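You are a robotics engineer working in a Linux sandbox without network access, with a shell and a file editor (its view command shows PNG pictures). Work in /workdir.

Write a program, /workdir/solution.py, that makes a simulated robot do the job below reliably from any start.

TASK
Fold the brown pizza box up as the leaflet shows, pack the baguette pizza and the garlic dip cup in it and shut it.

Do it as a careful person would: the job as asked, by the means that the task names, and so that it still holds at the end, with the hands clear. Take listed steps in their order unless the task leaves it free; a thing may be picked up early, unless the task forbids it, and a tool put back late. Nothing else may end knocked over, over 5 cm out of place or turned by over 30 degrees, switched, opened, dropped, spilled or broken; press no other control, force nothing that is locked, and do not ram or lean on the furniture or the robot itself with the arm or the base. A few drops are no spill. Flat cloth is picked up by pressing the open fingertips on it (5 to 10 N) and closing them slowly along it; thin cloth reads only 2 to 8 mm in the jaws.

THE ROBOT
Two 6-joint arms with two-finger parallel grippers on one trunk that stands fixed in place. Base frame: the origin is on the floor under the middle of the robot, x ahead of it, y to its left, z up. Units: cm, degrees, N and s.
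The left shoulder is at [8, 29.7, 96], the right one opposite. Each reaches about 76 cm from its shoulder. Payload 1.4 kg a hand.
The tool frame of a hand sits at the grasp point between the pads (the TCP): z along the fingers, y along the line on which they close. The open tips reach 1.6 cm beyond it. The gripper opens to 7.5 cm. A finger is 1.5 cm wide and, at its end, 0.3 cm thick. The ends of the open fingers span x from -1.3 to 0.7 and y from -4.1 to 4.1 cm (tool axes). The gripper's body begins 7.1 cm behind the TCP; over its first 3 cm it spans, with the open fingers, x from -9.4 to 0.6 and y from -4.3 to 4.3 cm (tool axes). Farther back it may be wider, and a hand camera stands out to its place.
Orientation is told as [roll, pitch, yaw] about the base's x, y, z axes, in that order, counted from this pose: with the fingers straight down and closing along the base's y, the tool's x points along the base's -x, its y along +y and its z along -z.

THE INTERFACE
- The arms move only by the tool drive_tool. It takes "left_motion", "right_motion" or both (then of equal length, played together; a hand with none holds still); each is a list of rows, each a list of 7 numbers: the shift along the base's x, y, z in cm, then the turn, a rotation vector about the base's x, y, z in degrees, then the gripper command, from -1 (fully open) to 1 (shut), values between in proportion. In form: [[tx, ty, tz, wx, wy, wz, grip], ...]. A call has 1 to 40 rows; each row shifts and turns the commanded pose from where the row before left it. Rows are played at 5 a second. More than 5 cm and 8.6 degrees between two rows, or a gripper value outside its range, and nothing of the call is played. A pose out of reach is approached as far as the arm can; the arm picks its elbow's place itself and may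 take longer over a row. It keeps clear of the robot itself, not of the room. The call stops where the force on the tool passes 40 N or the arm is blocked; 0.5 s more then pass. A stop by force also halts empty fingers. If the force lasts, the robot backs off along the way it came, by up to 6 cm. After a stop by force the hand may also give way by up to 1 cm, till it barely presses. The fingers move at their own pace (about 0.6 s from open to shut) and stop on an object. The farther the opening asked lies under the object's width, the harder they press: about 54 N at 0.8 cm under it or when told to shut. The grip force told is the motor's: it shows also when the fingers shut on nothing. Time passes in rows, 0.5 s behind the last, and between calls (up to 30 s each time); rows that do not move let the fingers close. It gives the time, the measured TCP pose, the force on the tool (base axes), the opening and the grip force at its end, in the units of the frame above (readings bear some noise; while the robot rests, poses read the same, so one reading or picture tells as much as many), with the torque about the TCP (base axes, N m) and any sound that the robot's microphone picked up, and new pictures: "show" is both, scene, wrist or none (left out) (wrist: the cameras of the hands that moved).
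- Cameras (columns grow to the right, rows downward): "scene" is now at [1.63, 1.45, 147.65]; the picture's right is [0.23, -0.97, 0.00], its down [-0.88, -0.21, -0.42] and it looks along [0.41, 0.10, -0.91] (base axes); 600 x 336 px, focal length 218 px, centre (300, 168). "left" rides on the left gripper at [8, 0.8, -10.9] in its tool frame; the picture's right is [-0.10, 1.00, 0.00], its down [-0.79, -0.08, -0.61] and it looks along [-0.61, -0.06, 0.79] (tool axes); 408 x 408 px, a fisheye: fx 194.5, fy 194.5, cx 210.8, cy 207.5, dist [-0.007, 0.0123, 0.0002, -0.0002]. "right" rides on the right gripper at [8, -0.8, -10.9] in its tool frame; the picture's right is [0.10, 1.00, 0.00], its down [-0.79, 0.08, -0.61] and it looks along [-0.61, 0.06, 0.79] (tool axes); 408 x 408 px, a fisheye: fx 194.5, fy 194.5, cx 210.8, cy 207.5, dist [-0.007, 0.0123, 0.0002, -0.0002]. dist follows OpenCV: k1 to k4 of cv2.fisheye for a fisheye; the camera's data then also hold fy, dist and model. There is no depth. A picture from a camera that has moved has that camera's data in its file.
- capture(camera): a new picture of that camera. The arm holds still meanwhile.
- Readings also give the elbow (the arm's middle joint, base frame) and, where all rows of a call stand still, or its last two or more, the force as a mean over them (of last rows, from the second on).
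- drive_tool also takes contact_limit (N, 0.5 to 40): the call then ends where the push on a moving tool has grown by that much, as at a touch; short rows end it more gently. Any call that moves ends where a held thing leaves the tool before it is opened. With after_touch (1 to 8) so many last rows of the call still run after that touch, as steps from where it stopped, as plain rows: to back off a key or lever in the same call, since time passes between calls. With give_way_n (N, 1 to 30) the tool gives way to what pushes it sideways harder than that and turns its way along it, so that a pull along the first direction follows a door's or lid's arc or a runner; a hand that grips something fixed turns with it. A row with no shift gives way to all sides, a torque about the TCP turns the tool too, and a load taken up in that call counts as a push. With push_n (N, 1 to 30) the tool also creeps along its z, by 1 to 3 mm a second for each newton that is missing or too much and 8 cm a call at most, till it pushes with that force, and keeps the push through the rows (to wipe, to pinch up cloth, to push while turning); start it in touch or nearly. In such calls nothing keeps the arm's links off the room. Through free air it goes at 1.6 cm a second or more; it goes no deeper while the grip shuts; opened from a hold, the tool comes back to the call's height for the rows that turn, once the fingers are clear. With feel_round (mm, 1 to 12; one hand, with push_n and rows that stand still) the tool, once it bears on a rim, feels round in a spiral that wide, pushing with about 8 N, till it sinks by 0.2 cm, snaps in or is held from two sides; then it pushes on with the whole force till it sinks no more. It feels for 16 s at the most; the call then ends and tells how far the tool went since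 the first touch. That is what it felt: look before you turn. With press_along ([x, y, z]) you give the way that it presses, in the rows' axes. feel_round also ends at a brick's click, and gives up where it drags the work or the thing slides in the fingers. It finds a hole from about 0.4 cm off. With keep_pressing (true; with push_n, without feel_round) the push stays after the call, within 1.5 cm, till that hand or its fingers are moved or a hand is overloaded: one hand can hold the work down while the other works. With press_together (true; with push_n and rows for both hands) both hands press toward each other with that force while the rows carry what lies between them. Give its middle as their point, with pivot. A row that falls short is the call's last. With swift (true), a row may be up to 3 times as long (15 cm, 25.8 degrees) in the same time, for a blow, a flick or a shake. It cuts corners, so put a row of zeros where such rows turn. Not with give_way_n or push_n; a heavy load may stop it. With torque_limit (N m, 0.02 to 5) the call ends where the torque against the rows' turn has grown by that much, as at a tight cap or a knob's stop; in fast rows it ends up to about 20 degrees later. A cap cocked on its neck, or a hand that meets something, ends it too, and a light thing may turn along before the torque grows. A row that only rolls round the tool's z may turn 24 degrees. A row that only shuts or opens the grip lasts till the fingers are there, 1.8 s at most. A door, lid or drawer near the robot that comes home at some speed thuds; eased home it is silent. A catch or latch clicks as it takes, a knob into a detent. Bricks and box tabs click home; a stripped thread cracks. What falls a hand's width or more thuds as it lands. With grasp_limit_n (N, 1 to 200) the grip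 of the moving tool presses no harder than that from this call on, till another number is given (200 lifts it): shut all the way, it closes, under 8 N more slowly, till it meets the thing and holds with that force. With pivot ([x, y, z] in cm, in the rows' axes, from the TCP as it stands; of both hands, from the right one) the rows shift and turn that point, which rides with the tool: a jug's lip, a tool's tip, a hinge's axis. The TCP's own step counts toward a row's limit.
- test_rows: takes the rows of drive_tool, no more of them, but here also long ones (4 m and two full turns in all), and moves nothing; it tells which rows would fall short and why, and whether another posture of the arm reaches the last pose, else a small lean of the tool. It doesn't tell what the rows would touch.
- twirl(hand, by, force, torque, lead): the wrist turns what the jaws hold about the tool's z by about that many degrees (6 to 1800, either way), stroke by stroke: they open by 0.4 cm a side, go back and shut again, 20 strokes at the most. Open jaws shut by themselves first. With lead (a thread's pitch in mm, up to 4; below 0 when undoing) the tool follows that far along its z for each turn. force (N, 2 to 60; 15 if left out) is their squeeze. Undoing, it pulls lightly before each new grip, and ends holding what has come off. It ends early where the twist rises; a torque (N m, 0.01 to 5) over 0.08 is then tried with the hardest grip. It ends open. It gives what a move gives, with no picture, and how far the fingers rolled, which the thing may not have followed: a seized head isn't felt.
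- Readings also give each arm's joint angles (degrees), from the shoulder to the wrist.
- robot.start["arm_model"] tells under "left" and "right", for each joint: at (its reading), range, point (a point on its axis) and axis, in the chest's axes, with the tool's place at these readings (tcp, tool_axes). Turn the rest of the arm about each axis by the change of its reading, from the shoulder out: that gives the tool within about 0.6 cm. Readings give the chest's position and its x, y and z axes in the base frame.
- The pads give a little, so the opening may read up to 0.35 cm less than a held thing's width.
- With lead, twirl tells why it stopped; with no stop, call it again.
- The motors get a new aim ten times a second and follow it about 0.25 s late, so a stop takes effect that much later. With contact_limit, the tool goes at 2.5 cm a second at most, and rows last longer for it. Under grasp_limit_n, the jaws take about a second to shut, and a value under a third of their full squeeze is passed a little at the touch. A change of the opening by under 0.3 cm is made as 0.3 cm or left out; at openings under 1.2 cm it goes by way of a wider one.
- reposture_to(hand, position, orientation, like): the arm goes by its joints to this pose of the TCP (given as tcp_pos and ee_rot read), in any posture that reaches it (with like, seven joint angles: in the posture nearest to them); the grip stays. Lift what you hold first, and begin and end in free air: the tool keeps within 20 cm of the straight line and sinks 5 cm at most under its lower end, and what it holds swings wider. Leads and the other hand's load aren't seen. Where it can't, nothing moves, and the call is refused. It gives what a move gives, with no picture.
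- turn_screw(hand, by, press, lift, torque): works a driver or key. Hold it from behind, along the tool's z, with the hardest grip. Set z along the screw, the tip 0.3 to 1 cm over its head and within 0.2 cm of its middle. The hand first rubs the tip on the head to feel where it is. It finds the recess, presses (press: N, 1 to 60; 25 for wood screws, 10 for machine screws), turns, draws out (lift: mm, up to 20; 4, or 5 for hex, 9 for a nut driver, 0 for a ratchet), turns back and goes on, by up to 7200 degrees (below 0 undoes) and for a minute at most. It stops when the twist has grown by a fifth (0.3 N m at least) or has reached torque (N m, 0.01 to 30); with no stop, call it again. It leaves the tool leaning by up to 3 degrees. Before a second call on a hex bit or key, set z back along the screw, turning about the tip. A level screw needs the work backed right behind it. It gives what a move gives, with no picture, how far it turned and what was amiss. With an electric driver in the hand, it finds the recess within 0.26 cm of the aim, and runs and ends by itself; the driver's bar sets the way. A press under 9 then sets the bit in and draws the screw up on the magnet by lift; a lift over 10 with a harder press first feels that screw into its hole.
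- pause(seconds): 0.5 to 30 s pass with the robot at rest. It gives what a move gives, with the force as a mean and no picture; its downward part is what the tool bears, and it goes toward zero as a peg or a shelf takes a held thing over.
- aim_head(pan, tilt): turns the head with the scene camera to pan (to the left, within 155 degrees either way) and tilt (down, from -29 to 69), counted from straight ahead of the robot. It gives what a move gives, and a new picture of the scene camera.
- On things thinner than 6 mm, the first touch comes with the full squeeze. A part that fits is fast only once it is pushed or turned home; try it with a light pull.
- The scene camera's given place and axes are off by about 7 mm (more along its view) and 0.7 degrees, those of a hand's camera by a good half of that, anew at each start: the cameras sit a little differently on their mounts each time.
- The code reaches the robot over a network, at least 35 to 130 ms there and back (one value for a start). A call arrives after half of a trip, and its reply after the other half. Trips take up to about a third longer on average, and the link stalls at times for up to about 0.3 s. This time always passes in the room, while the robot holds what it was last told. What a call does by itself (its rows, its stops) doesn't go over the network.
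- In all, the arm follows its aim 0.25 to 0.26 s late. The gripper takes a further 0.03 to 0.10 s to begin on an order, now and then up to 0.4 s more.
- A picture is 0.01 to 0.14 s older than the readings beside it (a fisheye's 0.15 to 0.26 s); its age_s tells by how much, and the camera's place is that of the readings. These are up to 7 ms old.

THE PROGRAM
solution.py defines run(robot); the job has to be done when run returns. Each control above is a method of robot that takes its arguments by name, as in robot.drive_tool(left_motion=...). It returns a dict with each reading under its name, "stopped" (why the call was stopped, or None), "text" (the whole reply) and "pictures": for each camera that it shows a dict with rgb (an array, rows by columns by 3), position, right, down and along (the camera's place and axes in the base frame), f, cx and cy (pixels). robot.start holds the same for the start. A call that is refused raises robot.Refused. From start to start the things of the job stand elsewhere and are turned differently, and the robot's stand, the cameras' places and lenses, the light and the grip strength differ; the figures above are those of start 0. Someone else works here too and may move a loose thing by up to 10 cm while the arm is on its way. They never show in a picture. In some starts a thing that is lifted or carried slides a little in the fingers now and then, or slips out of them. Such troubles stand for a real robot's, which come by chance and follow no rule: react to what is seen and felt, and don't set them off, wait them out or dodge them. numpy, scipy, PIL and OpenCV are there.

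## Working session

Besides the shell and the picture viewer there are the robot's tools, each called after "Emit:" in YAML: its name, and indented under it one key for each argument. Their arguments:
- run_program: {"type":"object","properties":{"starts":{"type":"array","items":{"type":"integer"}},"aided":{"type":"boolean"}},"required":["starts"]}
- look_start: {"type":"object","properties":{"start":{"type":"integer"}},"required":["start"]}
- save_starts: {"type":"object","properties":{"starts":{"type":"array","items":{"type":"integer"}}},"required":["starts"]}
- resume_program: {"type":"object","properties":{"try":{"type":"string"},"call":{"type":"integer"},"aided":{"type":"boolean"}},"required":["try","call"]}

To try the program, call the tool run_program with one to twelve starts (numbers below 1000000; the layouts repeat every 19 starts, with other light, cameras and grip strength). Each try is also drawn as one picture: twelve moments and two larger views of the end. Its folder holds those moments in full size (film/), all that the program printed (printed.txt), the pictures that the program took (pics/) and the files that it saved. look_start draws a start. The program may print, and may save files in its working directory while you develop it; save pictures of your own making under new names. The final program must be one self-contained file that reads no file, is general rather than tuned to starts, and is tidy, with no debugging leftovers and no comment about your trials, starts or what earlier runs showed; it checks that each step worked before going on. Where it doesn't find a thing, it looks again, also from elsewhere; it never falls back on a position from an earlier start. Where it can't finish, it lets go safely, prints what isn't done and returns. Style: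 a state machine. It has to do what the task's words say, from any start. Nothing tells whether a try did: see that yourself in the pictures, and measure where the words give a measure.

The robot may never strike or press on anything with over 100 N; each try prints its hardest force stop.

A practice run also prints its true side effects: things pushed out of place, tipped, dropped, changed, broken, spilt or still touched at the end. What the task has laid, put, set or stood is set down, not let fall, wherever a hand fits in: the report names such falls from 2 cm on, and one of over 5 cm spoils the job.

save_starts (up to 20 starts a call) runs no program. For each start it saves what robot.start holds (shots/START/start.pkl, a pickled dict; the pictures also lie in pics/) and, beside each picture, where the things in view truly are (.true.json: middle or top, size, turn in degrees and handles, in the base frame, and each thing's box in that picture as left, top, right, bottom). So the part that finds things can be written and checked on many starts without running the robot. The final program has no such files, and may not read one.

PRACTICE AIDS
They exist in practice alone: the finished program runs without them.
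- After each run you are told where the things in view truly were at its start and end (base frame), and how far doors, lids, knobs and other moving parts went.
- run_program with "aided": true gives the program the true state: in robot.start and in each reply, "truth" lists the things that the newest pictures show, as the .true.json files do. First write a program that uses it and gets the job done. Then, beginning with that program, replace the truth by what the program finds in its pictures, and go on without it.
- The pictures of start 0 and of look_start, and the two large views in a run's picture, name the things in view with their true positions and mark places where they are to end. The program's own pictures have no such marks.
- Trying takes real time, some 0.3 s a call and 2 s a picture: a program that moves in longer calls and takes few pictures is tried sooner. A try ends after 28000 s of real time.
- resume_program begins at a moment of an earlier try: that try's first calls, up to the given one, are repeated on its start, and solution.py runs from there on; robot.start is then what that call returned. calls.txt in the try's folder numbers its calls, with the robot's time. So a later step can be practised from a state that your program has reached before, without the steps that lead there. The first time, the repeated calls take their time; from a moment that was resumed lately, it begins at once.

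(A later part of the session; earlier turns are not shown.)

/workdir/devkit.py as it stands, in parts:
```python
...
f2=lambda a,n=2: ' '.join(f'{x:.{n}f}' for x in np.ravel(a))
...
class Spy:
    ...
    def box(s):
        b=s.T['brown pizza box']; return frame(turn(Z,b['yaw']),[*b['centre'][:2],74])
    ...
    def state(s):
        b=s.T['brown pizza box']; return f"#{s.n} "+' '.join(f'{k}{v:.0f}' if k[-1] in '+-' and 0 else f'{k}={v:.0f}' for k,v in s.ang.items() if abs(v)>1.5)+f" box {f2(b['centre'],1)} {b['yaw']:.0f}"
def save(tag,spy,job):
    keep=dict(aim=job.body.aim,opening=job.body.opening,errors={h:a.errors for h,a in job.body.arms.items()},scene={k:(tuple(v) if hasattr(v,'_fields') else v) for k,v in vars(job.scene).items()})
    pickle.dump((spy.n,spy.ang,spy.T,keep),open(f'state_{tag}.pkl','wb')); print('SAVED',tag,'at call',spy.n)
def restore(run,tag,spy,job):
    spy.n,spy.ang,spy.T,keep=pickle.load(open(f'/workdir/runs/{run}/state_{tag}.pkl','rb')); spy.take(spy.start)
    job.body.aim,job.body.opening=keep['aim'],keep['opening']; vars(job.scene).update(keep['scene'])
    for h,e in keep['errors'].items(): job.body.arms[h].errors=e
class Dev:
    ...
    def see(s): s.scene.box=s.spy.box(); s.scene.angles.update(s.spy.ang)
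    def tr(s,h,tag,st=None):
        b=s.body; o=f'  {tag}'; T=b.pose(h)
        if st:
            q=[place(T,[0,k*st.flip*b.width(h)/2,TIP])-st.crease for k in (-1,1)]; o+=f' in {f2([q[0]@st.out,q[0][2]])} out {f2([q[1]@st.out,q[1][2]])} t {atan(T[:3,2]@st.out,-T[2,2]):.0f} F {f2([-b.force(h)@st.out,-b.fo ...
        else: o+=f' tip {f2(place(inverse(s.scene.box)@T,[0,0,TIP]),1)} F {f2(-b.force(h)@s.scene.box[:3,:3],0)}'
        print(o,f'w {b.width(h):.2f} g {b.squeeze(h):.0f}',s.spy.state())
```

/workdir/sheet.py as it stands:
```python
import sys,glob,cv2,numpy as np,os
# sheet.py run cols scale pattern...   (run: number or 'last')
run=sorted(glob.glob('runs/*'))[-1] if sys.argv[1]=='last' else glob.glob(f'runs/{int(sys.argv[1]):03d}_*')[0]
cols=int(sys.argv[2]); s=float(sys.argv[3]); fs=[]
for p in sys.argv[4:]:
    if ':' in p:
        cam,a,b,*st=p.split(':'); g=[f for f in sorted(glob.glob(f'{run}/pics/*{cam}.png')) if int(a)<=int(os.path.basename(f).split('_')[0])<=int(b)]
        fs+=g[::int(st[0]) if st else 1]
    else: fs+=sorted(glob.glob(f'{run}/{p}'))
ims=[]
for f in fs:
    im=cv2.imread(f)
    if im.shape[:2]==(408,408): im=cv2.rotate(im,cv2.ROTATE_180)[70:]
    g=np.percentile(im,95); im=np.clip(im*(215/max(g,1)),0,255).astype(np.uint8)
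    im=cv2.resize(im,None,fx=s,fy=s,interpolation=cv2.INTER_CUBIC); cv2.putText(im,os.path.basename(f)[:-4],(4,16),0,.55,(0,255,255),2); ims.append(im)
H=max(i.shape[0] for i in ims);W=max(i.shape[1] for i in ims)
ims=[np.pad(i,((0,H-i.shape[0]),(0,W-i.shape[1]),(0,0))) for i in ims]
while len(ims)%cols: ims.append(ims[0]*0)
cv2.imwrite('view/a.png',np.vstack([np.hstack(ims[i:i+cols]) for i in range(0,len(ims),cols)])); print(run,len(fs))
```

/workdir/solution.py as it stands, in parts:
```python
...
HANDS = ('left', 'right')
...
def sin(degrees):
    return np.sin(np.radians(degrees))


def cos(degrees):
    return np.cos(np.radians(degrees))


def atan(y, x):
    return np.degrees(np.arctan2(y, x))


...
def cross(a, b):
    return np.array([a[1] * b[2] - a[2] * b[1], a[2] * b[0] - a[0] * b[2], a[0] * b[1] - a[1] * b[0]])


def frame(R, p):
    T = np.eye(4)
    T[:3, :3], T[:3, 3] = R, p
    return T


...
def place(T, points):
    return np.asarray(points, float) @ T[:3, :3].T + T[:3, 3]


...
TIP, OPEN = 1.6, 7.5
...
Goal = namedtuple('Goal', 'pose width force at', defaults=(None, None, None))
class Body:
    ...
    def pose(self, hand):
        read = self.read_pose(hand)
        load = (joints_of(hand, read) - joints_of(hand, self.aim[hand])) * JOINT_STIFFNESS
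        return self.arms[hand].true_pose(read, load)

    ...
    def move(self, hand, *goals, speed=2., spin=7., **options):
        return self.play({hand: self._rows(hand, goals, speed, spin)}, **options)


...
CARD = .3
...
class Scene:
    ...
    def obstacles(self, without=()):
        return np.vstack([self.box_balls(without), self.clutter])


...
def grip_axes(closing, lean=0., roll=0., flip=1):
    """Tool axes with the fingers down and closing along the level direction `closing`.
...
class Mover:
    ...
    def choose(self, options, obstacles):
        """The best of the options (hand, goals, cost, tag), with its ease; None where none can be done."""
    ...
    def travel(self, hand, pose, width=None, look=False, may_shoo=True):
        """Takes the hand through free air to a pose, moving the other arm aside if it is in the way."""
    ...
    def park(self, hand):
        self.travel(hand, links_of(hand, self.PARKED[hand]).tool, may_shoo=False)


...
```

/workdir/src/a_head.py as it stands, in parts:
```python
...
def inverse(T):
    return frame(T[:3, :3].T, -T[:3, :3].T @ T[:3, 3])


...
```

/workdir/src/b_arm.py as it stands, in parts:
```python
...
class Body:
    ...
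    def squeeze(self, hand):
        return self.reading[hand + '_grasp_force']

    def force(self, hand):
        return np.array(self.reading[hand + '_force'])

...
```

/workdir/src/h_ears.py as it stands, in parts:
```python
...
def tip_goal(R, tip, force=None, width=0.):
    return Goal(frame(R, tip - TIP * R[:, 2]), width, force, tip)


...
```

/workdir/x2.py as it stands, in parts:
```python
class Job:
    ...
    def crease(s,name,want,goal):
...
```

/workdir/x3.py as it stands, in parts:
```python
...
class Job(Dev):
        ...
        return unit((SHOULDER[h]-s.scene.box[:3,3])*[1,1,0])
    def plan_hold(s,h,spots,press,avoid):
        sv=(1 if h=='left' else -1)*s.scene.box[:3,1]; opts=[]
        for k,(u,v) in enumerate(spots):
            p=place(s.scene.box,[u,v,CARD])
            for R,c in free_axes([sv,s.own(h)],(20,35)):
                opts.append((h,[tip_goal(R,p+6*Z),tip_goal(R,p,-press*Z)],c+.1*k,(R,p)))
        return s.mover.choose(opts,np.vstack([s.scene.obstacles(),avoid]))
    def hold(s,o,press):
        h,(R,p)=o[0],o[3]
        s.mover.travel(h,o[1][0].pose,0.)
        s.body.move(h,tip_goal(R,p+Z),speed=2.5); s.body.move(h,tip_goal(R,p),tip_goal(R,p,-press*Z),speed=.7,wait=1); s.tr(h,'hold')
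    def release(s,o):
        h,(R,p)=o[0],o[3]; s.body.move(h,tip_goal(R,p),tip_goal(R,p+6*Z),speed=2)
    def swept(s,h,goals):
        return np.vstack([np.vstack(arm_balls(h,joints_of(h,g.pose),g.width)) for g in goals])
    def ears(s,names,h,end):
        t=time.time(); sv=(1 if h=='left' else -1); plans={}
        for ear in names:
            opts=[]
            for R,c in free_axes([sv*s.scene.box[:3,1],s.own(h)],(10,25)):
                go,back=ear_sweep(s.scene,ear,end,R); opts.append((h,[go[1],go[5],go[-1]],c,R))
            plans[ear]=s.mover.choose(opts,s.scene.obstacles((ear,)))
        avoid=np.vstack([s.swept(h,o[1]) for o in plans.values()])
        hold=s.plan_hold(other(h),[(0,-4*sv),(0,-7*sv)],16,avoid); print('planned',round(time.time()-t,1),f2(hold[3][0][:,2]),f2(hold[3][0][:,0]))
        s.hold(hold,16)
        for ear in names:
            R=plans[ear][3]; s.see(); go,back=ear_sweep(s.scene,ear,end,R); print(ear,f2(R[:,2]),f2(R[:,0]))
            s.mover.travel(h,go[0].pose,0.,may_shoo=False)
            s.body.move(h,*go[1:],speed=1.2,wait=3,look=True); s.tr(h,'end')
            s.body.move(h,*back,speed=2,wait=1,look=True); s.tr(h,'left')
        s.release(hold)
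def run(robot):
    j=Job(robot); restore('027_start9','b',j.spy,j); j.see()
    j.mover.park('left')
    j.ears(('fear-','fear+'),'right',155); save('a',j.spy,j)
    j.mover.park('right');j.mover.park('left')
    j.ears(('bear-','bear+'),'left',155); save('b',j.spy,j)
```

Emit:
resume_program:
  try: "027_start9"
  call: 70
  aided: true

```text
start 9: the program ran to its end; ended at 293 s after 24 calls; force stops 0; side effects: none; picture: runs/028_start9/film.png
truly, at the start (base frame, cm): brown pizza box middle [43.5, 11.6, 74.1], turned -3.0 degrees; baguette pizza middle [38.4, -13.2, 75.3], turned -17.0 degrees; brown pizza box inside top [43.5, 11.7, 74.3], turned -3.0 degrees; garlic dip cup middle [60.5, -10.7, 75.4], turned 27.0 degrees; brown pizza box left front ear middle [31.8, 0.2, 74.1], turned to -0.0 degrees (shut 90.0, open 0.0); brown pizza box inner wall middle [42.8, -5.1, 74.1], turned to 0.0 degrees (shut 90.0, open 0.0); brown pizza box wall top middle [42.9, -2.6, 74.1], turned to 0.0 degrees (shut 90.0, open 0.0); brown pizza box left side middle [32.3, 12.1, 74.1], turned to 0.0 degrees (shut 90.0, open 0.0); brown pizza box front wall middle [43.0, -0.1, 74.1], turned to -0.0 degrees (shut 90.0, open 0.0); brown pizza box left back ear middle [32.9, 23.7, 74.1], turned to 0.0 degrees (shut 90.0, open 0.0); brown pizza box back wall middle [44.1, 23.3, 74.1], turned to -0.0 degrees (shut 90.0, open 0.0); brown pizza box left lid wing middle [34.4, 35.2, 74.1], turned to 0.0 degrees (shut 90.0, open 0.0); brown pizza box right front ear middle [54.2, -0.9, 74.1], turned to -0.0 degrees (shut 90.0, open 0.0); brown pizza box lid middle [44.6, 34.5, 74.1], turned to 0.0 degrees (shut 90.0, open 0.0); brown pizza box right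 side middle [54.7, 11.0, 74.1], turned to 0.0 degrees (shut 90.0, open 0.0); brown pizza box right back ear middle [55.3, 22.7, 74.1], turned to 0.0 degrees (shut 90.0, open 0.0)
truly, at the end (base frame, cm): brown pizza box middle [37.1, 13.1, 74.2], turned -4.0 degrees; baguette pizza middle [38.4, -13.2, 75.3], turned -17.0 degrees; brown pizza box inside top [37.2, 13.2, 74.3], turned -4.0 degrees; garlic dip cup middle [60.5, -10.7, 75.4], turned 27.0 degrees; brown pizza box right back ear middle [45.2, 22.0, 76.9], turned to 82.7 degrees (shut 90.0, open 0.0); brown pizza box front wall middle [36.3, 1.4, 74.2], turned to 0.1 degrees (shut 90.0, open 0.0); brown pizza box left front ear middle [29.0, 3.8, 77.2], turned to 77.9 degrees (shut 90.0, open 0.0); brown pizza box right front ear middle [43.6, 2.8, 77.0], turned to 77.3 degrees (shut 90.0, open 0.0); brown pizza box wall top middle [36.1, -1.1, 74.2], turned to -0.0 degrees (shut 90.0, open 0.0); brown pizza box back wall middle [38.0, 24.8, 74.1], turned to -0.0 degrees (shut 90.0, open 0.0); brown pizza box inner wall middle [36.0, -3.6, 74.2], turned to -0.0 degrees (shut 90.0, open 0.0); brown pizza box right side middle [46.8, 12.4, 76.2], turned to 72.8 degrees (shut 90.0, open 0.0); brown pizza box left side middle [27.3, 13.8, 76.1], turned to 67.2 degrees (shut 90.0, open 0.0); brown pizza box left back ear middle [30.2, 23.1, 77.1], turned to 82.4 degrees (shut 90.0, open 0.0); brown pizza box right lid wing middle [49.0, 35.5, 74.2], turned to 0.0 degrees (shut 90.0, open 0.0); brown pizza box lid middle [38.8, 35.9, 74.2], turned to 0.0 degrees (shut 90.0, open 0.0)
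truly, parts that move: brown pizza box left front ear turns from 90 (shut) to 0 (open) degrees: -0 at the start, -5.1 to 147.9 on the way, 77.9 at the end; brown pizza box inner wall turns from 90 (shut) to 0 (open) degrees: 0 at the start, 0 to 0 on the way, -0 at the end; brown pizza box wall top turns from 90 (shut) to 0 (open) degrees: 0 at the start, 0 to 0 on the way, -0 at the end; brown pizza box left side turns from 90 (shut) to 0 (open) degrees: 0 at the start, 0 to 137 on the way, 67.2 at the end; brown pizza box front wall turns from 90 (shut) to 0 (open) degrees: -0 at the start, -0 to 0.2 on the way, 0.1 at the end; brown pizza box left back ear turns from 90 (shut) to 0 (open) degrees: 0 at the start, -5.1 to 158.1 on the way, 82.4 at the end; brown pizza box back wall turns from 90 (shut) to 0 (open) degrees: -0 at the start, -0 to -0 on the way, -0 at the end; brown pizza box left lid wing turns from 90 (shut) to 0 (open) degrees: 0 at the start, 0 to 0 on the way, 0 at the end
planned 0.5 -0.03 -0.34 -0.94 -1.00 0.01 0.03
  hold tip 0.2 7.2 0.4 F -0 -1 -16 w 0.00 g 0 #74 side-=75 side+=74 box 36.8 13.0 74.1 -5
fear- 0.10 0.14 -0.98 0.01 -0.99 -0.14
  end tip -8.1 -7.8 3.6 F 1 3 -1 w 0.00 g 41 #76 fear-=148 side-=77 side+=74 box 36.8 13.0 74.1 -5
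  left tip -6.9 -10.9 7.3 F -1 -0 1 w 0.00 g 41 #77 fear-=78 side-=76 side+=74 box 36.8 13.0 74.1 -5
fear+ 0.10 0.14 -0.98 -0.49 -0.85 -0.17
  end tip 8.3 -6.8 3.6 F 1 1 -0 w 0.00 g 41 #79 fear-=78 side-=76 fear+=152 side+=67 box 36.8 13.0 74.1 -5
  left tip 6.6 -10.8 7.1 F -1 -1 -0 w 0.00 g 41 #80 fear-=78 side-=76 fear+=80 side+=66 box 36.8 13.0 74.1 -5
SAVED a at call 81
planned 0.5 0.03 0.34 -0.94 -1.00 0.01 -0.03
  #86 box moved 0.4 0.1 1.0
  hold tip 0.1 -6.7 0.6 F 0 -0 -17 w 0.00 g 41 #86 fear-=78 side-=76 fear+=78 side+=73 box 37.2 13.1 74.1 -4
bear- -0.02 -0.17 -0.98 -0.00 0.98 -0.17
  end tip -8.7 7.3 3.4 F -1 -2 -1 w 0.00 g 0 #88 fear-=78 side-=67 bear-=158 fear+=78 side+=73 box 37.1 13.1 74.1 -4
  left tip -6.9 10.8 7.7 F -0 -0 -0 w 0.00 g 0 #89 fear-=78 side-=67 bear-=82 fear+=78 side+=73 box 37.1 13.1 74.1 -4
bear+ 0.37 -0.20 -0.91 -0.04 -0.98 0.20
  end tip 8.6 6.5 3.9 F 1 -0 -1 w 0.00 g 0 #92 fear-=78 side-=67 bear-=82 fear+=77 side+=73 bear+=159 box 37.1 13.1 74.1 -4
  left tip 6.7 9.9 7.6 F -0 -1 1 w 0.00 g 0 #93 fear-=78 side-=67 bear-=82 fear+=77 side+=73 bear+=83 box 37.1 13.1 74.1 -4
SAVED b at call 94
```

```bash
cd /workdir; python3 sheet.py last 3 1 'film/*' ; ls runs/028_start9/film runs/028_start9/pics | head -40
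```

```text
runs/028_start9 12
runs/028_start9/film:
00_0s.png
01_22s.png
02_41s.png
03_61s.png
04_80s.png
05_99s.png
06_121s.png
07_144s.png
08_174s.png
09_210s.png
10_249s.png
11_293s.png

runs/028_start9/pics:
097_left.json
097_left.png
104_right.json
104_right.png
106_right.json
106_right.png
108_right.json
108_right.png
109_right.json
109_right.png
120_left.json
120_left.png
121_left.json
121_left.png
125_left.json
125_left.png
126_left.json
126_left.png
```

View /workdir/runs/028_start9/film.png

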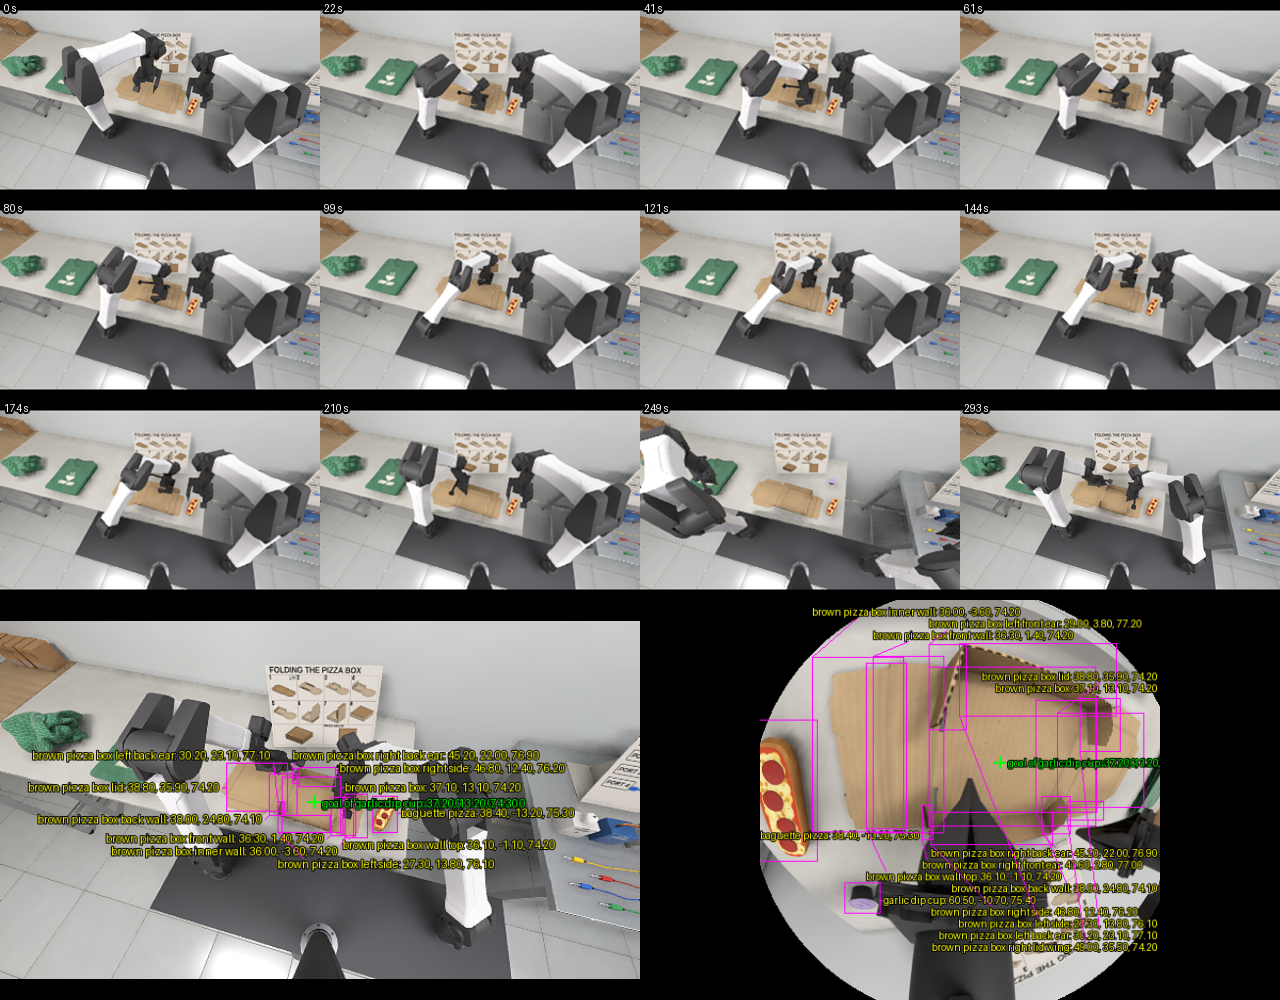

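```bash
cd /workdir && cat > src/g_fold.py <<'E'

# ---------------------------------------------------------------- creasing a flap that lies on the table

Flap = namedtuple('Flap', 'middle outward length spread panels')
FLAPS = {'inner': Flap((0, -14.2), (0, -1), 4.33, 1.9, ('top', 'inner')),
         'flap': Flap((0, 32.), (0, 1), 3.35, 3, ('flap',))}
for _s, _tag in ((1, '+'), (-1, '-')):
    FLAPS['side' + _tag] = Flap((9.05 * _s, 0), (_s, 0), 4.3, 3.5, ('side' + _tag,))
    FLAPS['wing' + _tag] = Flap((8.58 * _s, 23.5), (_s, 0), 3.35, 3, ('wing' + _tag,))


class Stroke:
    """One bend of a flap by one hand.

    The inner fingertip pins the card to the table behind the crease. The outer finger takes the
    flap's edge, and the hand leans inwards about the inner tip while the jaws close. A flat flap
    is lifted by friction alone, so it takes a few strokes, each from the bend that the last one left.
    """

    def __init__(self, box, flap, bend, goal, along, roll, flip, most_lean=28.):
        self.length, self.bend, self.roll, self.flip, self.most_lean = flap.length, bend, roll, flip, most_lean
        self.out = box[:3, :3] @ [*flap.outward, 0]
        self.crease = place(box, [*flap.middle, CARD]) + along * cross(Z, self.out)
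        self.flat = bend < 4.5
        stiff = self.flat and len(flap.panels) == 1
        self.inset = .7 if stiff else min(6.9 - self.length * cos(bend), self.length * (.8 if bend < 44 else 1.3))
        self.inset = min(self.inset, 2.2) if self.flat else self.inset
        self.lean, self.skew = (-atan(CARD, self.length + self.inset) if self.flat else 0.), 0.
        self.end = min(goal, 30. if stiff else 60. if bend < 18 else 110. if bend < 44 else
                       132. if self.inset < self.length + .5 else 180.)
        self.squeeze = 16. if stiff else 12.
        self.tip = self.crease - self.inset * self.out
        self.last = self.lean, self.start_width()

    def goal(self, lean, width, lift=0., down=0., inward=0., share=0., opening=None):
        """The hand with its inner tip `lift` over its place; the press acts at `share` of the way to the outer tip."""
        R = grip_axes(self.out, -lean - self.skew, self.roll, self.flip)
        across, at = self.flip * R[:, 1], self.tip + lift * Z
        return Goal(frame(R, at + across * width / 2 - TIP * R[:, 2]), width if opening is None else opening,
                    -down * Z - inward * self.out, at + share * width * across)

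    def anchor(self, pose, width):
        """Counts on from where the inner tip has come down; two tips down also tell the hand's true lean."""
        self.tip = place(pose, [0, -self.flip * width / 2, TIP])
        self.inset = (self.crease - self.tip) @ self.out
        if self.flat:
            self.skew = np.clip(atan(self.flip * pose[2, 1], 1) + atan(CARD, width), -3, 3)

    def width_at(self, bend, lean):
        if bend - lean < 90:
            return self.length * cos(bend - lean) + self.inset * cos(lean) + CARD / 2 * sin(bend - lean)
        return (self.inset * sin(bend) + CARD) / sin(bend - lean)

    def lean_at(self, bend):
        """The lean at which the flap's edge stays on the same spot of the outer pad."""
        leans = np.linspace(-5, 60, 131)
        overlap = self.length * sin(bend - leans) - self.inset * sin(leans)
        first = self.length * sin(self.bend - self.lean) - self.inset * sin(self.lean)
        return np.interp(-first, -overlap, leans)

    def start_width(self):
        return min(OPEN, self.width_at(self.bend, self.lean) + .9)

    def hover(self):
        return self.goal(self.lean, self.start_width(), lift=self.length * sin(self.bend) + 1.5)

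    def landing(self):
        width = self.start_width()
        return [self.goal(self.lean, width, lift=1), self.goal(self.lean, width),
                self.goal(self.lean, width, down=18, share=.5 if self.flat else 0)]

    def taking(self):
        width = self.width_at(self.bend, self.lean)
        return [self.goal(self.lean, self.start_width(), down=23, inward=4, share=.25 * self.flat),
                self.goal(self.lean, width, down=23, inward=4, share=.25 * self.flat, opening=width - .8 * (self.bend < 35))]

    def bending(self):
        goals = []
        for bend in np.linspace(self.bend, self.end, 9)[1:]:
            lean = self.lean_at(bend) if self.bend < 44 else self.most_lean * min(1, (bend - self.bend) / 40)
            if lean > self.most_lean + 2 and self.bend < 18:
                break
            lean = min(lean, self.most_lean)
            width, over = self.width_at(bend, lean), np.clip((bend - 115) / 35, 0, 1)
            goals.append(self.goal(lean, width, down=26 - 3 * over, inward=(5.5 if self.flat else 4.5) * (1 - .5 * over),
                                   share=-.15 + .85 * over, opening=max(width - (.9 if self.flat else .6), 0)))
        self.last = lean, width
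        return goals

    def leaving(self):
        """The tip keeps the card pinned until the flap has sprung back."""
        lean, width = self.last
        wide = min(OPEN, width + 4.5)
        opening = [self.goal(lean * (1 - .6 * t), width + (wide - width) * t, down=20) for t in (.25, .5, .75, 1, 1)]
        return opening + [self.goal(.4 * lean, wide), self.goal(.2 * lean, wide, lift=self.length + 1.5)]
E
python3 - <<'E'
s=open('/workdir/x3.py').read()
a=s.index('def run(robot)')
open('/workdir/x3.py','w').write(s[:a]+'''    def crease(s,name,want,goal,hold=3,most=8):
        flap=FLAPS[name]; b=s.body; last=None
        for n in range(most):
            s.see(); bend=sum(s.scene.angles[p] for p in flap.panels)
            if bend>=want: return
            opts=[]
            for h in HANDS:
                for flip in (1,-1):
                    for roll in (0,-15,15,-28,28):
                        for al in (0,-flap.spread,flap.spread):
                            st=Stroke(s.scene.box,flap,bend,goal,al,roll,flip)
                            opts.append((h,[st.hover(),st.landing()[-1],*st.bending()[::-3]],abs(roll)/70+abs(al)/25+.15*((h,flip)!=last),(st,al)))
            o=s.mover.choose(opts,s.scene.obstacles(flap.panels+(('fear+','fear-','bear+','bear-') if name[0]=='s' else ())))
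            if o is None: print('NO OPTION',name); return
            h,(st,al)=o[0],o[3]; last=h,st.flip
            print('STROKE',name,round(bend),h,st.flip,st.roll,al,f'a {st.inset:.1f} end {st.end:.0f}')
            s.mover.travel(h,st.hover().pose,st.start_width())
            b.move(h,*st.landing()[:1],speed=2.5); ok=b.move(h,*st.landing()[1:],speed=.6,wait=1,grasp_limit_n=st.squeeze)
            st.anchor(b.pose(h),b.width(h))
            if st.flat: s.tr(h,f'land skew {st.skew:.1f}',st)
            ok=ok and b.move(h,*st.taking(),speed=.6,wait=3)
            if st.flat: s.tr(h,'take',st)
            if ok:
                b.move(h,*st.bending(),speed=1.3,spin=3.5,wait=hold if st.end>140 else 3); s.tr(h,'bend',st)
            b.move(h,*st.leaving(),speed=2,wait=1,look=True)
''')
E
cat > r.py <<'E'
def run(robot):
    j=Job(robot)
    j.crease('side-',84,162,30); j.crease('side+',84,162,30); save('a',j.spy,j)
    j.mover.park('left')
    j.ears(('fear-','fear+'),'right',150)
    j.mover.park('right');j.mover.park('left')
    j.ears(('bear-','bear+'),'left',158); save('b',j.spy,j); print(j.spy.state())
E
cat > mk.sh <<'E'
#!/bin/sh
cat src/*.py devkit.py "$@" > solution.py && python3 -c "import solution"
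E
./mk.sh x3.py r.py
```

```text
(no output)
```

Emit:
run_program:
  starts: [9]
  aided: true

```text
start 9: the program ran to its end; ended at 347 s after 110 calls; force stops 0; side effects: none; picture: runs/029_start9/film.png
truly, at the start (base frame, cm): brown pizza box middle [43.5, 11.6, 74.1], turned -3.0 degrees; baguette pizza middle [38.4, -13.2, 75.3], turned -17.0 degrees; brown pizza box inside top [43.5, 11.7, 74.3], turned -3.0 degrees; garlic dip cup middle [60.5, -10.7, 75.4], turned 27.0 degrees; brown pizza box left front ear middle [31.8, 0.2, 74.1], turned to -0.0 degrees (shut 90.0, open 0.0); brown pizza box inner wall middle [42.8, -5.1, 74.1], turned to 0.0 degrees (shut 90.0, open 0.0); brown pizza box wall top middle [42.9, -2.6, 74.1], turned to 0.0 degrees (shut 90.0, open 0.0); brown pizza box left side middle [32.3, 12.1, 74.1], turned to 0.0 degrees (shut 90.0, open 0.0); brown pizza box front wall middle [43.0, -0.1, 74.1], turned to -0.0 degrees (shut 90.0, open 0.0); brown pizza box left back ear middle [32.9, 23.7, 74.1], turned to 0.0 degrees (shut 90.0, open 0.0); brown pizza box back wall middle [44.1, 23.3, 74.1], turned to -0.0 degrees (shut 90.0, open 0.0); brown pizza box left lid wing middle [34.4, 35.2, 74.1], turned to 0.0 degrees (shut 90.0, open 0.0); brown pizza box right front ear middle [54.2, -0.9, 74.1], turned to -0.0 degrees (shut 90.0, open 0.0); brown pizza box lid middle [44.6, 34.5, 74.1], turned to 0.0 degrees (shut 90.0, open 0.0); brown pizza box right side middle [54.7, 11.0, 74.1], turned to 0.0 degrees (shut 90.0, open 0.0); brown pizza box right back ear middle [55.3, 22.7, 74.1], turned to 0.0 degrees (shut 90.0, open 0.0)
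truly, at the end (base frame, cm): brown pizza box middle [41.8, 11.5, 74.2], turned -4.0 degrees; baguette pizza middle [38.4, -13.2, 75.3], turned -17.0 degrees; brown pizza box inside top [41.9, 11.7, 74.3], turned -4.0 degrees; garlic dip cup middle [60.5, -10.7, 75.4], turned 27.0 degrees; brown pizza box right back ear middle [51.7, 22.6, 76.3], turned to 1.9 degrees (shut 90.0, open 0.0); brown pizza box back wall middle [42.6, 23.2, 74.1], turned to -0.0 degrees (shut 90.0, open 0.0); brown pizza box front wall middle [41.1, -0.2, 74.2], turned to 0.0 degrees (shut 90.0, open 0.0); brown pizza box left front ear middle [32.3, 2.2, 77.5], turned to 74.3 degrees (shut 90.0, open 0.0); brown pizza box wall top middle [40.9, -2.7, 74.2], turned to 0.7 degrees (shut 90.0, open 0.0); brown pizza box right side middle [51.0, 10.9, 76.3], turned to 86.8 degrees (shut 90.0, open 0.0); brown pizza box left side middle [31.2, 12.2, 75.6], turned to 41.1 degrees (shut 90.0, open 0.0); brown pizza box inner wall middle [40.8, -5.1, 74.2], turned to 1.2 degrees (shut 90.0, open 0.0); brown pizza box left back ear middle [33.4, 21.6, 77.4], turned to 83.0 degrees (shut 90.0, open 0.0); brown pizza box lid middle [43.3, 34.4, 74.1], turned to 0.0 degrees (shut 90.0, open 0.0); brown pizza box right lid wing middle [53.6, 34.0, 74.2], turned to 0.0 degrees (shut 90.0, open 0.0); brown pizza box left lid wing middle [33.1, 35.4, 74.2], turned to 0.0 degrees (shut 90.0, open 0.0)
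truly, parts that move: brown pizza box left front ear turns from 90 (shut) to 0 (open) degrees: -0 at the start, -0 to 143.6 on the way, 74.3 at the end; brown pizza box inner wall turns from 90 (shut) to 0 (open) degrees: 0 at the start, 0 to 1.2 on the way, 1.2 at the end; brown pizza box wall top turns from 90 (shut) to 0 (open) degrees: 0 at the start, 0 to 0.7 on the way, 0.7 at the end; brown pizza box left side turns from 90 (shut) to 0 (open) degrees: 0 at the start, 0 to 110.1 on the way, 41.1 at the end; brown pizza box front wall turns from 90 (shut) to 0 (open) degrees: -0 at the start, -1.3 to 0.3 on the way, 0 at the end; brown pizza box left back ear turns from 90 (shut) to 0 (open) degrees: 0 at the start, 0 to 158.8 on the way, 83 at the end; brown pizza box back wall turns from 90 (shut) to 0 (open) degrees: -0 at the start, -0 to 0.2 on the way, -0 at the end; brown pizza box left lid wing turns from 90 (shut) to 0 (open) degrees: 0 at the start, 0 to 0 on the way, 0 at the end
kew 0.3 in -0.58 -0.14 out 5.37 -0.41 t -3 F 3 -18 w 5.96 g 0 #59 side-=53 box 42.3 11.5 74.1 -4
  take in -0.36 -0.21 out 5.20 -0.39 t -2 F -4 -23 w 5.57 g 15 #60 side-=53 box 42.4 11.5 74.1 -4
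  bend in -0.74 -0.58 out 2.85 0.85 t 22 F -3 -25 w 3.87 g 0 #61 side-=53 side+=6 box 42.4 11.5 74.1 -4
STROKE side+ 6 left 1 0 0 a 2.6 end 60
  bend in -2.27 -0.34 out 3.26 2.35 t 26 F -4 -26 w 6.16 g 8 #67 side-=53 side+=53 box 42.3 11.5 74.1 -4
STROKE side+ 23 left 1 0 0 a 3.0 end 110
  bend in -2.68 -0.46 out 0.22 1.07 t 28 F -4 -25 w 3.28 g 0 #73 side-=53 side+=109 box 42.3 11.5 74.1 -4
STROKE side+ 54 left 1 0 0 a 4.4 end 132
  bend in -3.96 -0.34 out -1.20 1.11 t 28 F -3 -23 w 3.12 g 1 #79 side-=53 side+=135 box 42.3 11.5 74.1 -4
STROKE side+ 69 left 1 0 0 a 5.4 end 162
  #85 box moved -0.3 0.0 0.0
  bend in -4.13 0.12 out -2.17 1.26 t 30 F -3 -19 w 2.27 g 6 #86 side-=53 fear+=-29 side+=149 bear+=-30 box 42.0 11.5 74.1 -4
SAVED a at call 87
planned 0.2 -0.02 -0.34 -0.94 -0.50 -0.81 0.31
  hold tip 0.4 7.2 0.6 F -0 0 -17 w 0.00 g 41 #91 side-=53 fear+=-10 side+=87 bear+=-10 box 41.9 11.5 74.1 -4
fear- 0.01 0.17 -0.98 -0.87 0.49 0.08
  end tip -9.4 -7.3 3.5 F -0 2 -1 w 0.00 g 0 #93 fear-=144 side-=45 fear+=-10 side+=87 bear+=-10 box 41.9 11.5 74.1 -4
  left tip -8.5 -10.7 7.8 F -0 -0 1 w 0.00 g 0 #94 fear-=74 side-=45 fear+=-10 side+=87 bear+=-10 box 41.9 11.5 74.1 -4
fear+ 0.11 0.13 -0.98 0.01 -0.99 -0.13
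  end tip 8.2 -9.7 3.9 F 0 6 -2 w 0.00 g 0 #96 fear-=74 side-=45 fear+=10 side+=105 bear+=-10 box 41.9 11.5 74.2 -4
  left tip 6.2 -11.7 6.2 F 0 -0 2 w 0.00 g 0 #97 fear-=74 side-=45 fear+=2 side+=87 bear+=-10 box 41.9 11.5 74.1 -4
planned 0.2 0.02 0.34 -0.94 -0.50 0.82 0.28
  hold tip 0.2 -3.7 0.8 F 1 -0 -18 w 0.00 g 0 #103 fear-=74 side-=45 fear+=2 side+=87 bear+=-10 box 41.9 11.5 74.1 -4
bear- -0.01 -0.17 -0.98 -1.00 0.00 0.01
  end tip -10.0 7.4 3.1 F -1 -1 -1 w 0.00 g 41 #105 fear-=74 side-=41 bear-=159 fear+=2 side+=87 bear+=-10 box 41.9 11.5 74.1 -4
  left tip -9.0 10.2 7.9 F 0 0 1 w 0.00 g 41 #106 fear-=74 side-=41 bear-=83 fear+=2 side+=87 bear+=-10 box 41.9 11.5 74.1 -4
bear+ 0.15 -0.08 -0.98 0.01 1.00 -0.08
  end tip 8.8 7.2 3.8 F 0 0 -1 w 0.00 g 41 #108 fear-=74 side-=41 bear-=83 fear+=2 side+=100 bear+=2 box 41.9 11.5 74.1 -4
  left tip 5.5 11.0 6.5 F 0 -1 1 w 0.00 g 41 #109 fear-=74 side-=41 bear-=83 fear+=2 side+=87 bear+=2 box 41.9 11.5 74.1 -4
SAVED b at call 110
#110 fear-=74 side-=41 bear-=83 fear+=2 side+=87 bear+=2 box 41.8 11.5 74.2 -4
```

```bash
cd /workdir && head -40 runs/029_start9/printed.txt | cut -c1-170
```

```text
STROKE side- 0 left -1 15 0 a 0.7 end 30
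  land skew -0.8 in -0.99 0.36 out 4.87 -0.03 t -4 F 2 -18 w 5.87 g 0 #3  box 43.5 11.6 74.1 -3
  take in -0.23 0.21 out 4.23 -0.06 t -4 F -1 -19 w 4.47 g 1 #4  box 43.3 11.5 74.1 -3
  bend in 0.16 0.08 out 4.19 1.61 t 21 F -6 -23 w 4.31 g 0 #5  box 43.3 11.5 74.1 -3
STROKE side- 0 left -1 15 0 a 0.7 end 30
  land skew -0.7 in -1.21 0.40 out 4.76 0.02 t -4 F 2 -18 w 5.98 g 0 #9  box 43.3 11.5 74.2 -3
  take in -0.56 0.19 out 4.18 -0.05 t -3 F -3 -20 w 4.75 g 5 #10  box 43.1 11.5 74.1 -3
  bend in -0.15 0.04 out 4.13 1.56 t 19 F -6 -22 w 4.55 g 0 #11  box 43.1 11.5 74.1 -3
STROKE side- 0 left -1 15 0 a 0.7 end 30
  land skew -0.7 in -1.07 0.37 out 4.88 -0.00 t -4 F 3 -17 w 5.96 g 0 #15  box 43.1 11.5 74.2 -3
  #16 box moved -0.3 0.0 -1.0
  take in -0.45 0.20 out 4.27 -0.07 t -3 F -2 -19 w 4.73 g 4 #16  box 42.8 11.5 74.1 -4
  bend in -0.01 0.06 out 4.03 1.57 t 20 F -7 -23 w 4.31 g 0 #17 side-=4 box 42.8 11.5 74.1 -4
STROKE side- 4 left -1 15 0 a 0.7 end 30
  land skew -0.5 in -1.05 0.39 out 4.92 0.04 t -3 F 3 -16 w 5.98 g 0 #21 side-=4 box 42.8 11.5 74.2 -4
  take in -0.48 0.20 out 4.20 -0.06 t -3 F -4 -18 w 4.69 g 7 #22 side-=3 box 42.6 11.5 74.1 -4
  bend in -0.10 0.06 out 4.19 1.45 t 18 F -6 -23 w 4.51 g 9 #23 side-=24 box 42.6 11.5 74.1 -4
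STROKE side- 6 left -1 28 0 a 2.6 end 60
  bend in -2.60 0.17 out 2.69 2.87 t 27 F -5 -24 w 5.94 g 0 #29 side-=6 box 42.6 11.5 74.1 -4
STROKE side- 6 left -1 28 0 a 2.6 end 60
  bend in -2.55 0.20 out 2.72 2.98 t 27 F -5 -24 w 5.96 g 0 #35 side-=7 box 42.6 11.5 74.1 -4
STROKE side- 7 left -1 28 0 a 2.6 end 60
  bend in -2.35 0.16 out 2.93 2.89 t 27 F -5 -25 w 5.94 g 5 #41 side-=51 box 42.6 11.5 74.1 -4
STROKE side- 22 right 1 -28 0 a 2.9 end 110
  bend in -3.28 0.53 out -0.65 1.83 t 26 F -5 -24 w 2.93 g 0 #48 side-=110 box 42.6 11.5 74.1 -4
STROKE side+ 0 left 1 0 3.5 a 0.7 end 30
  land skew 0.0 in -0.62 0.32 out 5.31 0.02 t -3 F 2 -19 w 5.94 g 0 #53 side-=53 box 42.6 11.5 74.2 -4
  take in 0.79 -0.23 out 4.96 -0.27 t -0 F -1 -21 w 4.18 g 0 #54 side-=53 box 42.6 11.5 74.2 -4
  bend in 0.51 -0.10 out 4.17 1.59 t 25 F -7 -23 w 4.03 g 0 #55 side-=53 box 42.5 11.5 74.1 -4
STROKE side+ 0 left 1 0 3.5 a 0.7 end 30
  land skew 0.3 in -0.58 -0.14 out 5.37 -0.41 t -3 F 3 -18 w 5.96 g 0 #59 side-=53 box 42.3 11.5 74.1 -4
  take in -0.36 -0.21 out 5.20 -0.39 t -2 F -4 -23 w 5.57 g 15 #60 side-=53 box 42.4 11.5 74.1 -4
  bend in -0.74 -0.58 out 2.85 0.85 t 22 F -3 -25 w 3.87 g 0 #61 side-=53 side+=6 box 42.4 11.5 74.1 -4
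STROKE side+ 6 left 1 0 0 a 2.6 end 60
  bend in -2.27 -0.34 out 3.26 2.35 t 26 F -4 -26 w 6.16 g 8 #67 side-=53 side+=53 box 42.3 11.5 74.1 -4
STROKE side+ 23 left 1 0 0 a 3.0 end 110
  bend in -2.68 -0.46 out 0.22 1.07 t 28 F -4 -25 w 3.28 g 0 #73 side-=53 side+=109 box 42.3 11.5 74.1 -4
STROKE side+ 54 left 1 0 0 a 4.4 end 132
  bend in -3.96 -0.34 out -1.20 1.11 t 28 F -3 -23 w 3.12 g 1 #79 side-=53 side+=135 box 42.3 11.5 74.1 -4
STROKE side+ 69 left 1 0 0 a 5.4 end 162
```

```bash
cd /workdir
cat > src/i_front.py <<'E'

# ---------------------------------------------------------------- the front wall

class Roll:
    """The open hand takes the creased front wall between its jaws, from outside.

    The lower finger raises the wall; the upper one then turns the inner wall down and presses it home.
    """

    def __init__(self, box, along, roll, flip):
        self.box, self.along, self.roll, self.flip = box, along, roll, flip

    def goal(self, low, lean, width, force=(0, 0), share=0., opening=None):
        """The lower tip at (v, z) = `low`, the hand leaning outwards."""
        R = grip_axes(self.box[:3, 1], -lean, self.roll, self.flip)
        across, at = self.flip * R[:, 1], place(self.box, [self.along, *low])
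        return Goal(frame(R, at + across * width / 2 - TIP * R[:, 2]), width if opening is None else opening,
                    self.box[:3, :3] @ [0, *force], at + share * width * across)

    @staticmethod
    def on_wall(bend, radius, off):
        """A point `off` outside the front wall's mid-plane."""
        return np.array([-9.55 - radius * cos(bend) - off * sin(bend), CARD / 2 + radius * sin(bend) - off * cos(bend)])

    def landing(self, lean=45):
        return [self.goal((-15.4 - back * sin(lean), .2 + back * cos(lean)), lean, OPEN) for back in (7, 1.5)] + [
            self.goal((-15, .1), lean, OPEN, (0, -2)), self.goal((-14., .1), lean, OPEN, (4, -1))]

    def raising(self, lean=45):
        goals = []
        for bend in np.linspace(0, 90, 10)[1:]:
            tilt = lean - 10 * max(bend - 50, 0) / 40
            corner = self.on_wall(bend, 5, -.3) + min(.7 + bend / 50, 1.5) * np.array([sin(tilt), -cos(tilt)])
            low = corner if bend < 55 else self.on_wall(bend, 3.4, CARD / 2)
            push = min(7.5, 2 + bend / 3) * np.array([sin(bend), cos(bend)])
            goals.append(self.goal(low, tilt, OPEN, push + 3 * max(0, 1 - bend / 50) * np.array([1, 0])))
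        return goals

    def turning(self):
        goals = []
        for bend, height, push in ((0, 3.3, 7), (25, 3, 6), (50, 2.4, 6), (70, 1.8, 6), (90, 1.4, 6)):
            upper = np.array([-8.87 + 3.1 * cos(bend) + .15 * sin(bend), 4.47 - 3.1 * sin(bend) + .15 * cos(bend)])
            span = upper - [-9.7, height]
            lean = max(atan(span[1], span[0]), -4)
            goals.append(self.goal((-9.7, height), lean, span[0] / cos(lean), (push, -7 * cos(bend)), share=.5))
        return goals
E
python3 - <<'E'
s=open('/workdir/src/g_fold.py').read()
s=s.replace("""opening=width - .8 * (self.bend < 35))]""","""opening=width - 1.2 * (self.bend < 35))]""")
s=s.replace("""        goals = []
        for bend in np.linspace(self.bend, self.end, 9)[1:]:""","""        goals = []
        for bend in np.r_[[self.bend] * 3 * (self.bend < 18), np.linspace(self.bend, self.end, 9)[1:]]:""")
s=s.replace("""share=-.15 + .85 * over, opening=max(width - (.9 if self.flat else .6), 0)))""","""share=-.15 + .85 * over, opening=max(width - (1.3 if self.bend < 18 else .6), 0)))""")
s=s.replace("self.inset = .7 if stiff","self.inset = 1. if stiff").replace("self.squeeze = 16. if stiff","self.squeeze = 15. if stiff")
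open('/workdir/src/g_fold.py','w').write(s)
s=open('/workdir/x3.py').read()
s=s.replace("wait=1,grasp_limit_n=st.squeeze)","wait=1,look=st.flat)").replace("speed=.6,wait=3)\n            if st.flat: s.tr(h,'take',st)","speed=.6,wait=4,grasp_limit_n=8,look=st.flat)\n            if st.bend<18: s.tr(h,'take',st)").replace("wait=hold if st.end>140 else 3)","wait=hold if st.end>140 else 3,grasp_limit_n=st.squeeze)")
s=s.replace("def plan_hold(s,h,spots,press,avoid):","def plan_hold(s,h,spots,force,avoid):").replace("tip_goal(R,p,-press*Z)","tip_goal(R,p,force)").replace("def hold(s,o,press):","def hold(s,o,force):").replace("],16,avoid)","],-16*Z,avoid)").replace("s.hold(hold,16)","s.hold(hold,-16*Z)")
s+='''    def front(s):
        s.see(); b=s.body; opts=[]; h='right'
        for flip in (1,-1):
            for roll in (0,-15,15,-28,28):
                r=Roll(s.scene.box,-1.2*flip*0,roll,flip); opts.append((h,[r.landing()[0],r.landing()[-1],r.raising()[-1],*r.turning()[::2]],abs(roll)/70,r))
        o=s.mover.choose(opts,s.scene.obstacles(('front','top','inner','fear+','fear-'))); r=o[3]; print('ROLL',r.flip,r.roll)
        F=-26*Z-4*s.scene.box[:3,1]
        hold=s.plan_hold('left',[(0,4),(0,7)],F,s.swept(h,o[1])); s.hold(hold,F); s.see(); r.box=s.scene.box
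        def tr(tag):
            T=inverse(s.scene.box)@b.pose(h); q=[place(T,[0,k*r.flip*b.width(h)/2,TIP])[1:] for k in (-1,1)]
            print(' ',tag,'L',f2(q[0]),'U',f2(q[1]),f't {atan(T[1,2],-T[2,2]):.0f} F',f2((-b.force(h)@s.scene.box[:3,:3])[1:],0),f'w {b.width(h):.2f} g {b.squeeze(h):.0f}',s.spy.state())
        g=r.landing(); s.mover.travel(h,g[0].pose,OPEN,may_shoo=False); b.move(h,g[1]); b.move(h,*g[2:],speed=.6,wait=2,look=True); tr('land')
        g=r.raising()
        for k in range(0,9,3): b.move(h,*g[k:k+3],speed=.8,spin=3,wait=1,look=True); tr('raise')
        save('r',s.spy,s)
        for g in r.turning(): b.move(h,g,speed=.8,spin=3,wait=3,look=True,grasp_limit_n=25); tr('turn')
        b.move(h,r.goal((-9.7,1.4),0,1,(5,0),opening=0),wait=5,look=True,grasp_limit_n=40); tr('pinch')
        b.move(h,r.goal((-9.7,1.4),0,1,opening=5),wait=3); b.move(h,r.goal((-9.7,8),0,1,opening=5),look=True); tr('left')
        s.release(hold)
'''
open('/workdir/x3.py','w').write(s)
E
cat > r.py <<'E'
def run(robot):
    j=Job(robot); restore('028_start9','b',j.spy,j); j.see()
    j.mover.park('left')
    j.crease('inner',70,165,3,5); save('a',j.spy,j)
    if j.spy.ang['inner']>25: j.front()
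    save('b',j.spy,j); print(j.spy.state())
E
./mk.sh x3.py r.py
```

```text
(no output)
```

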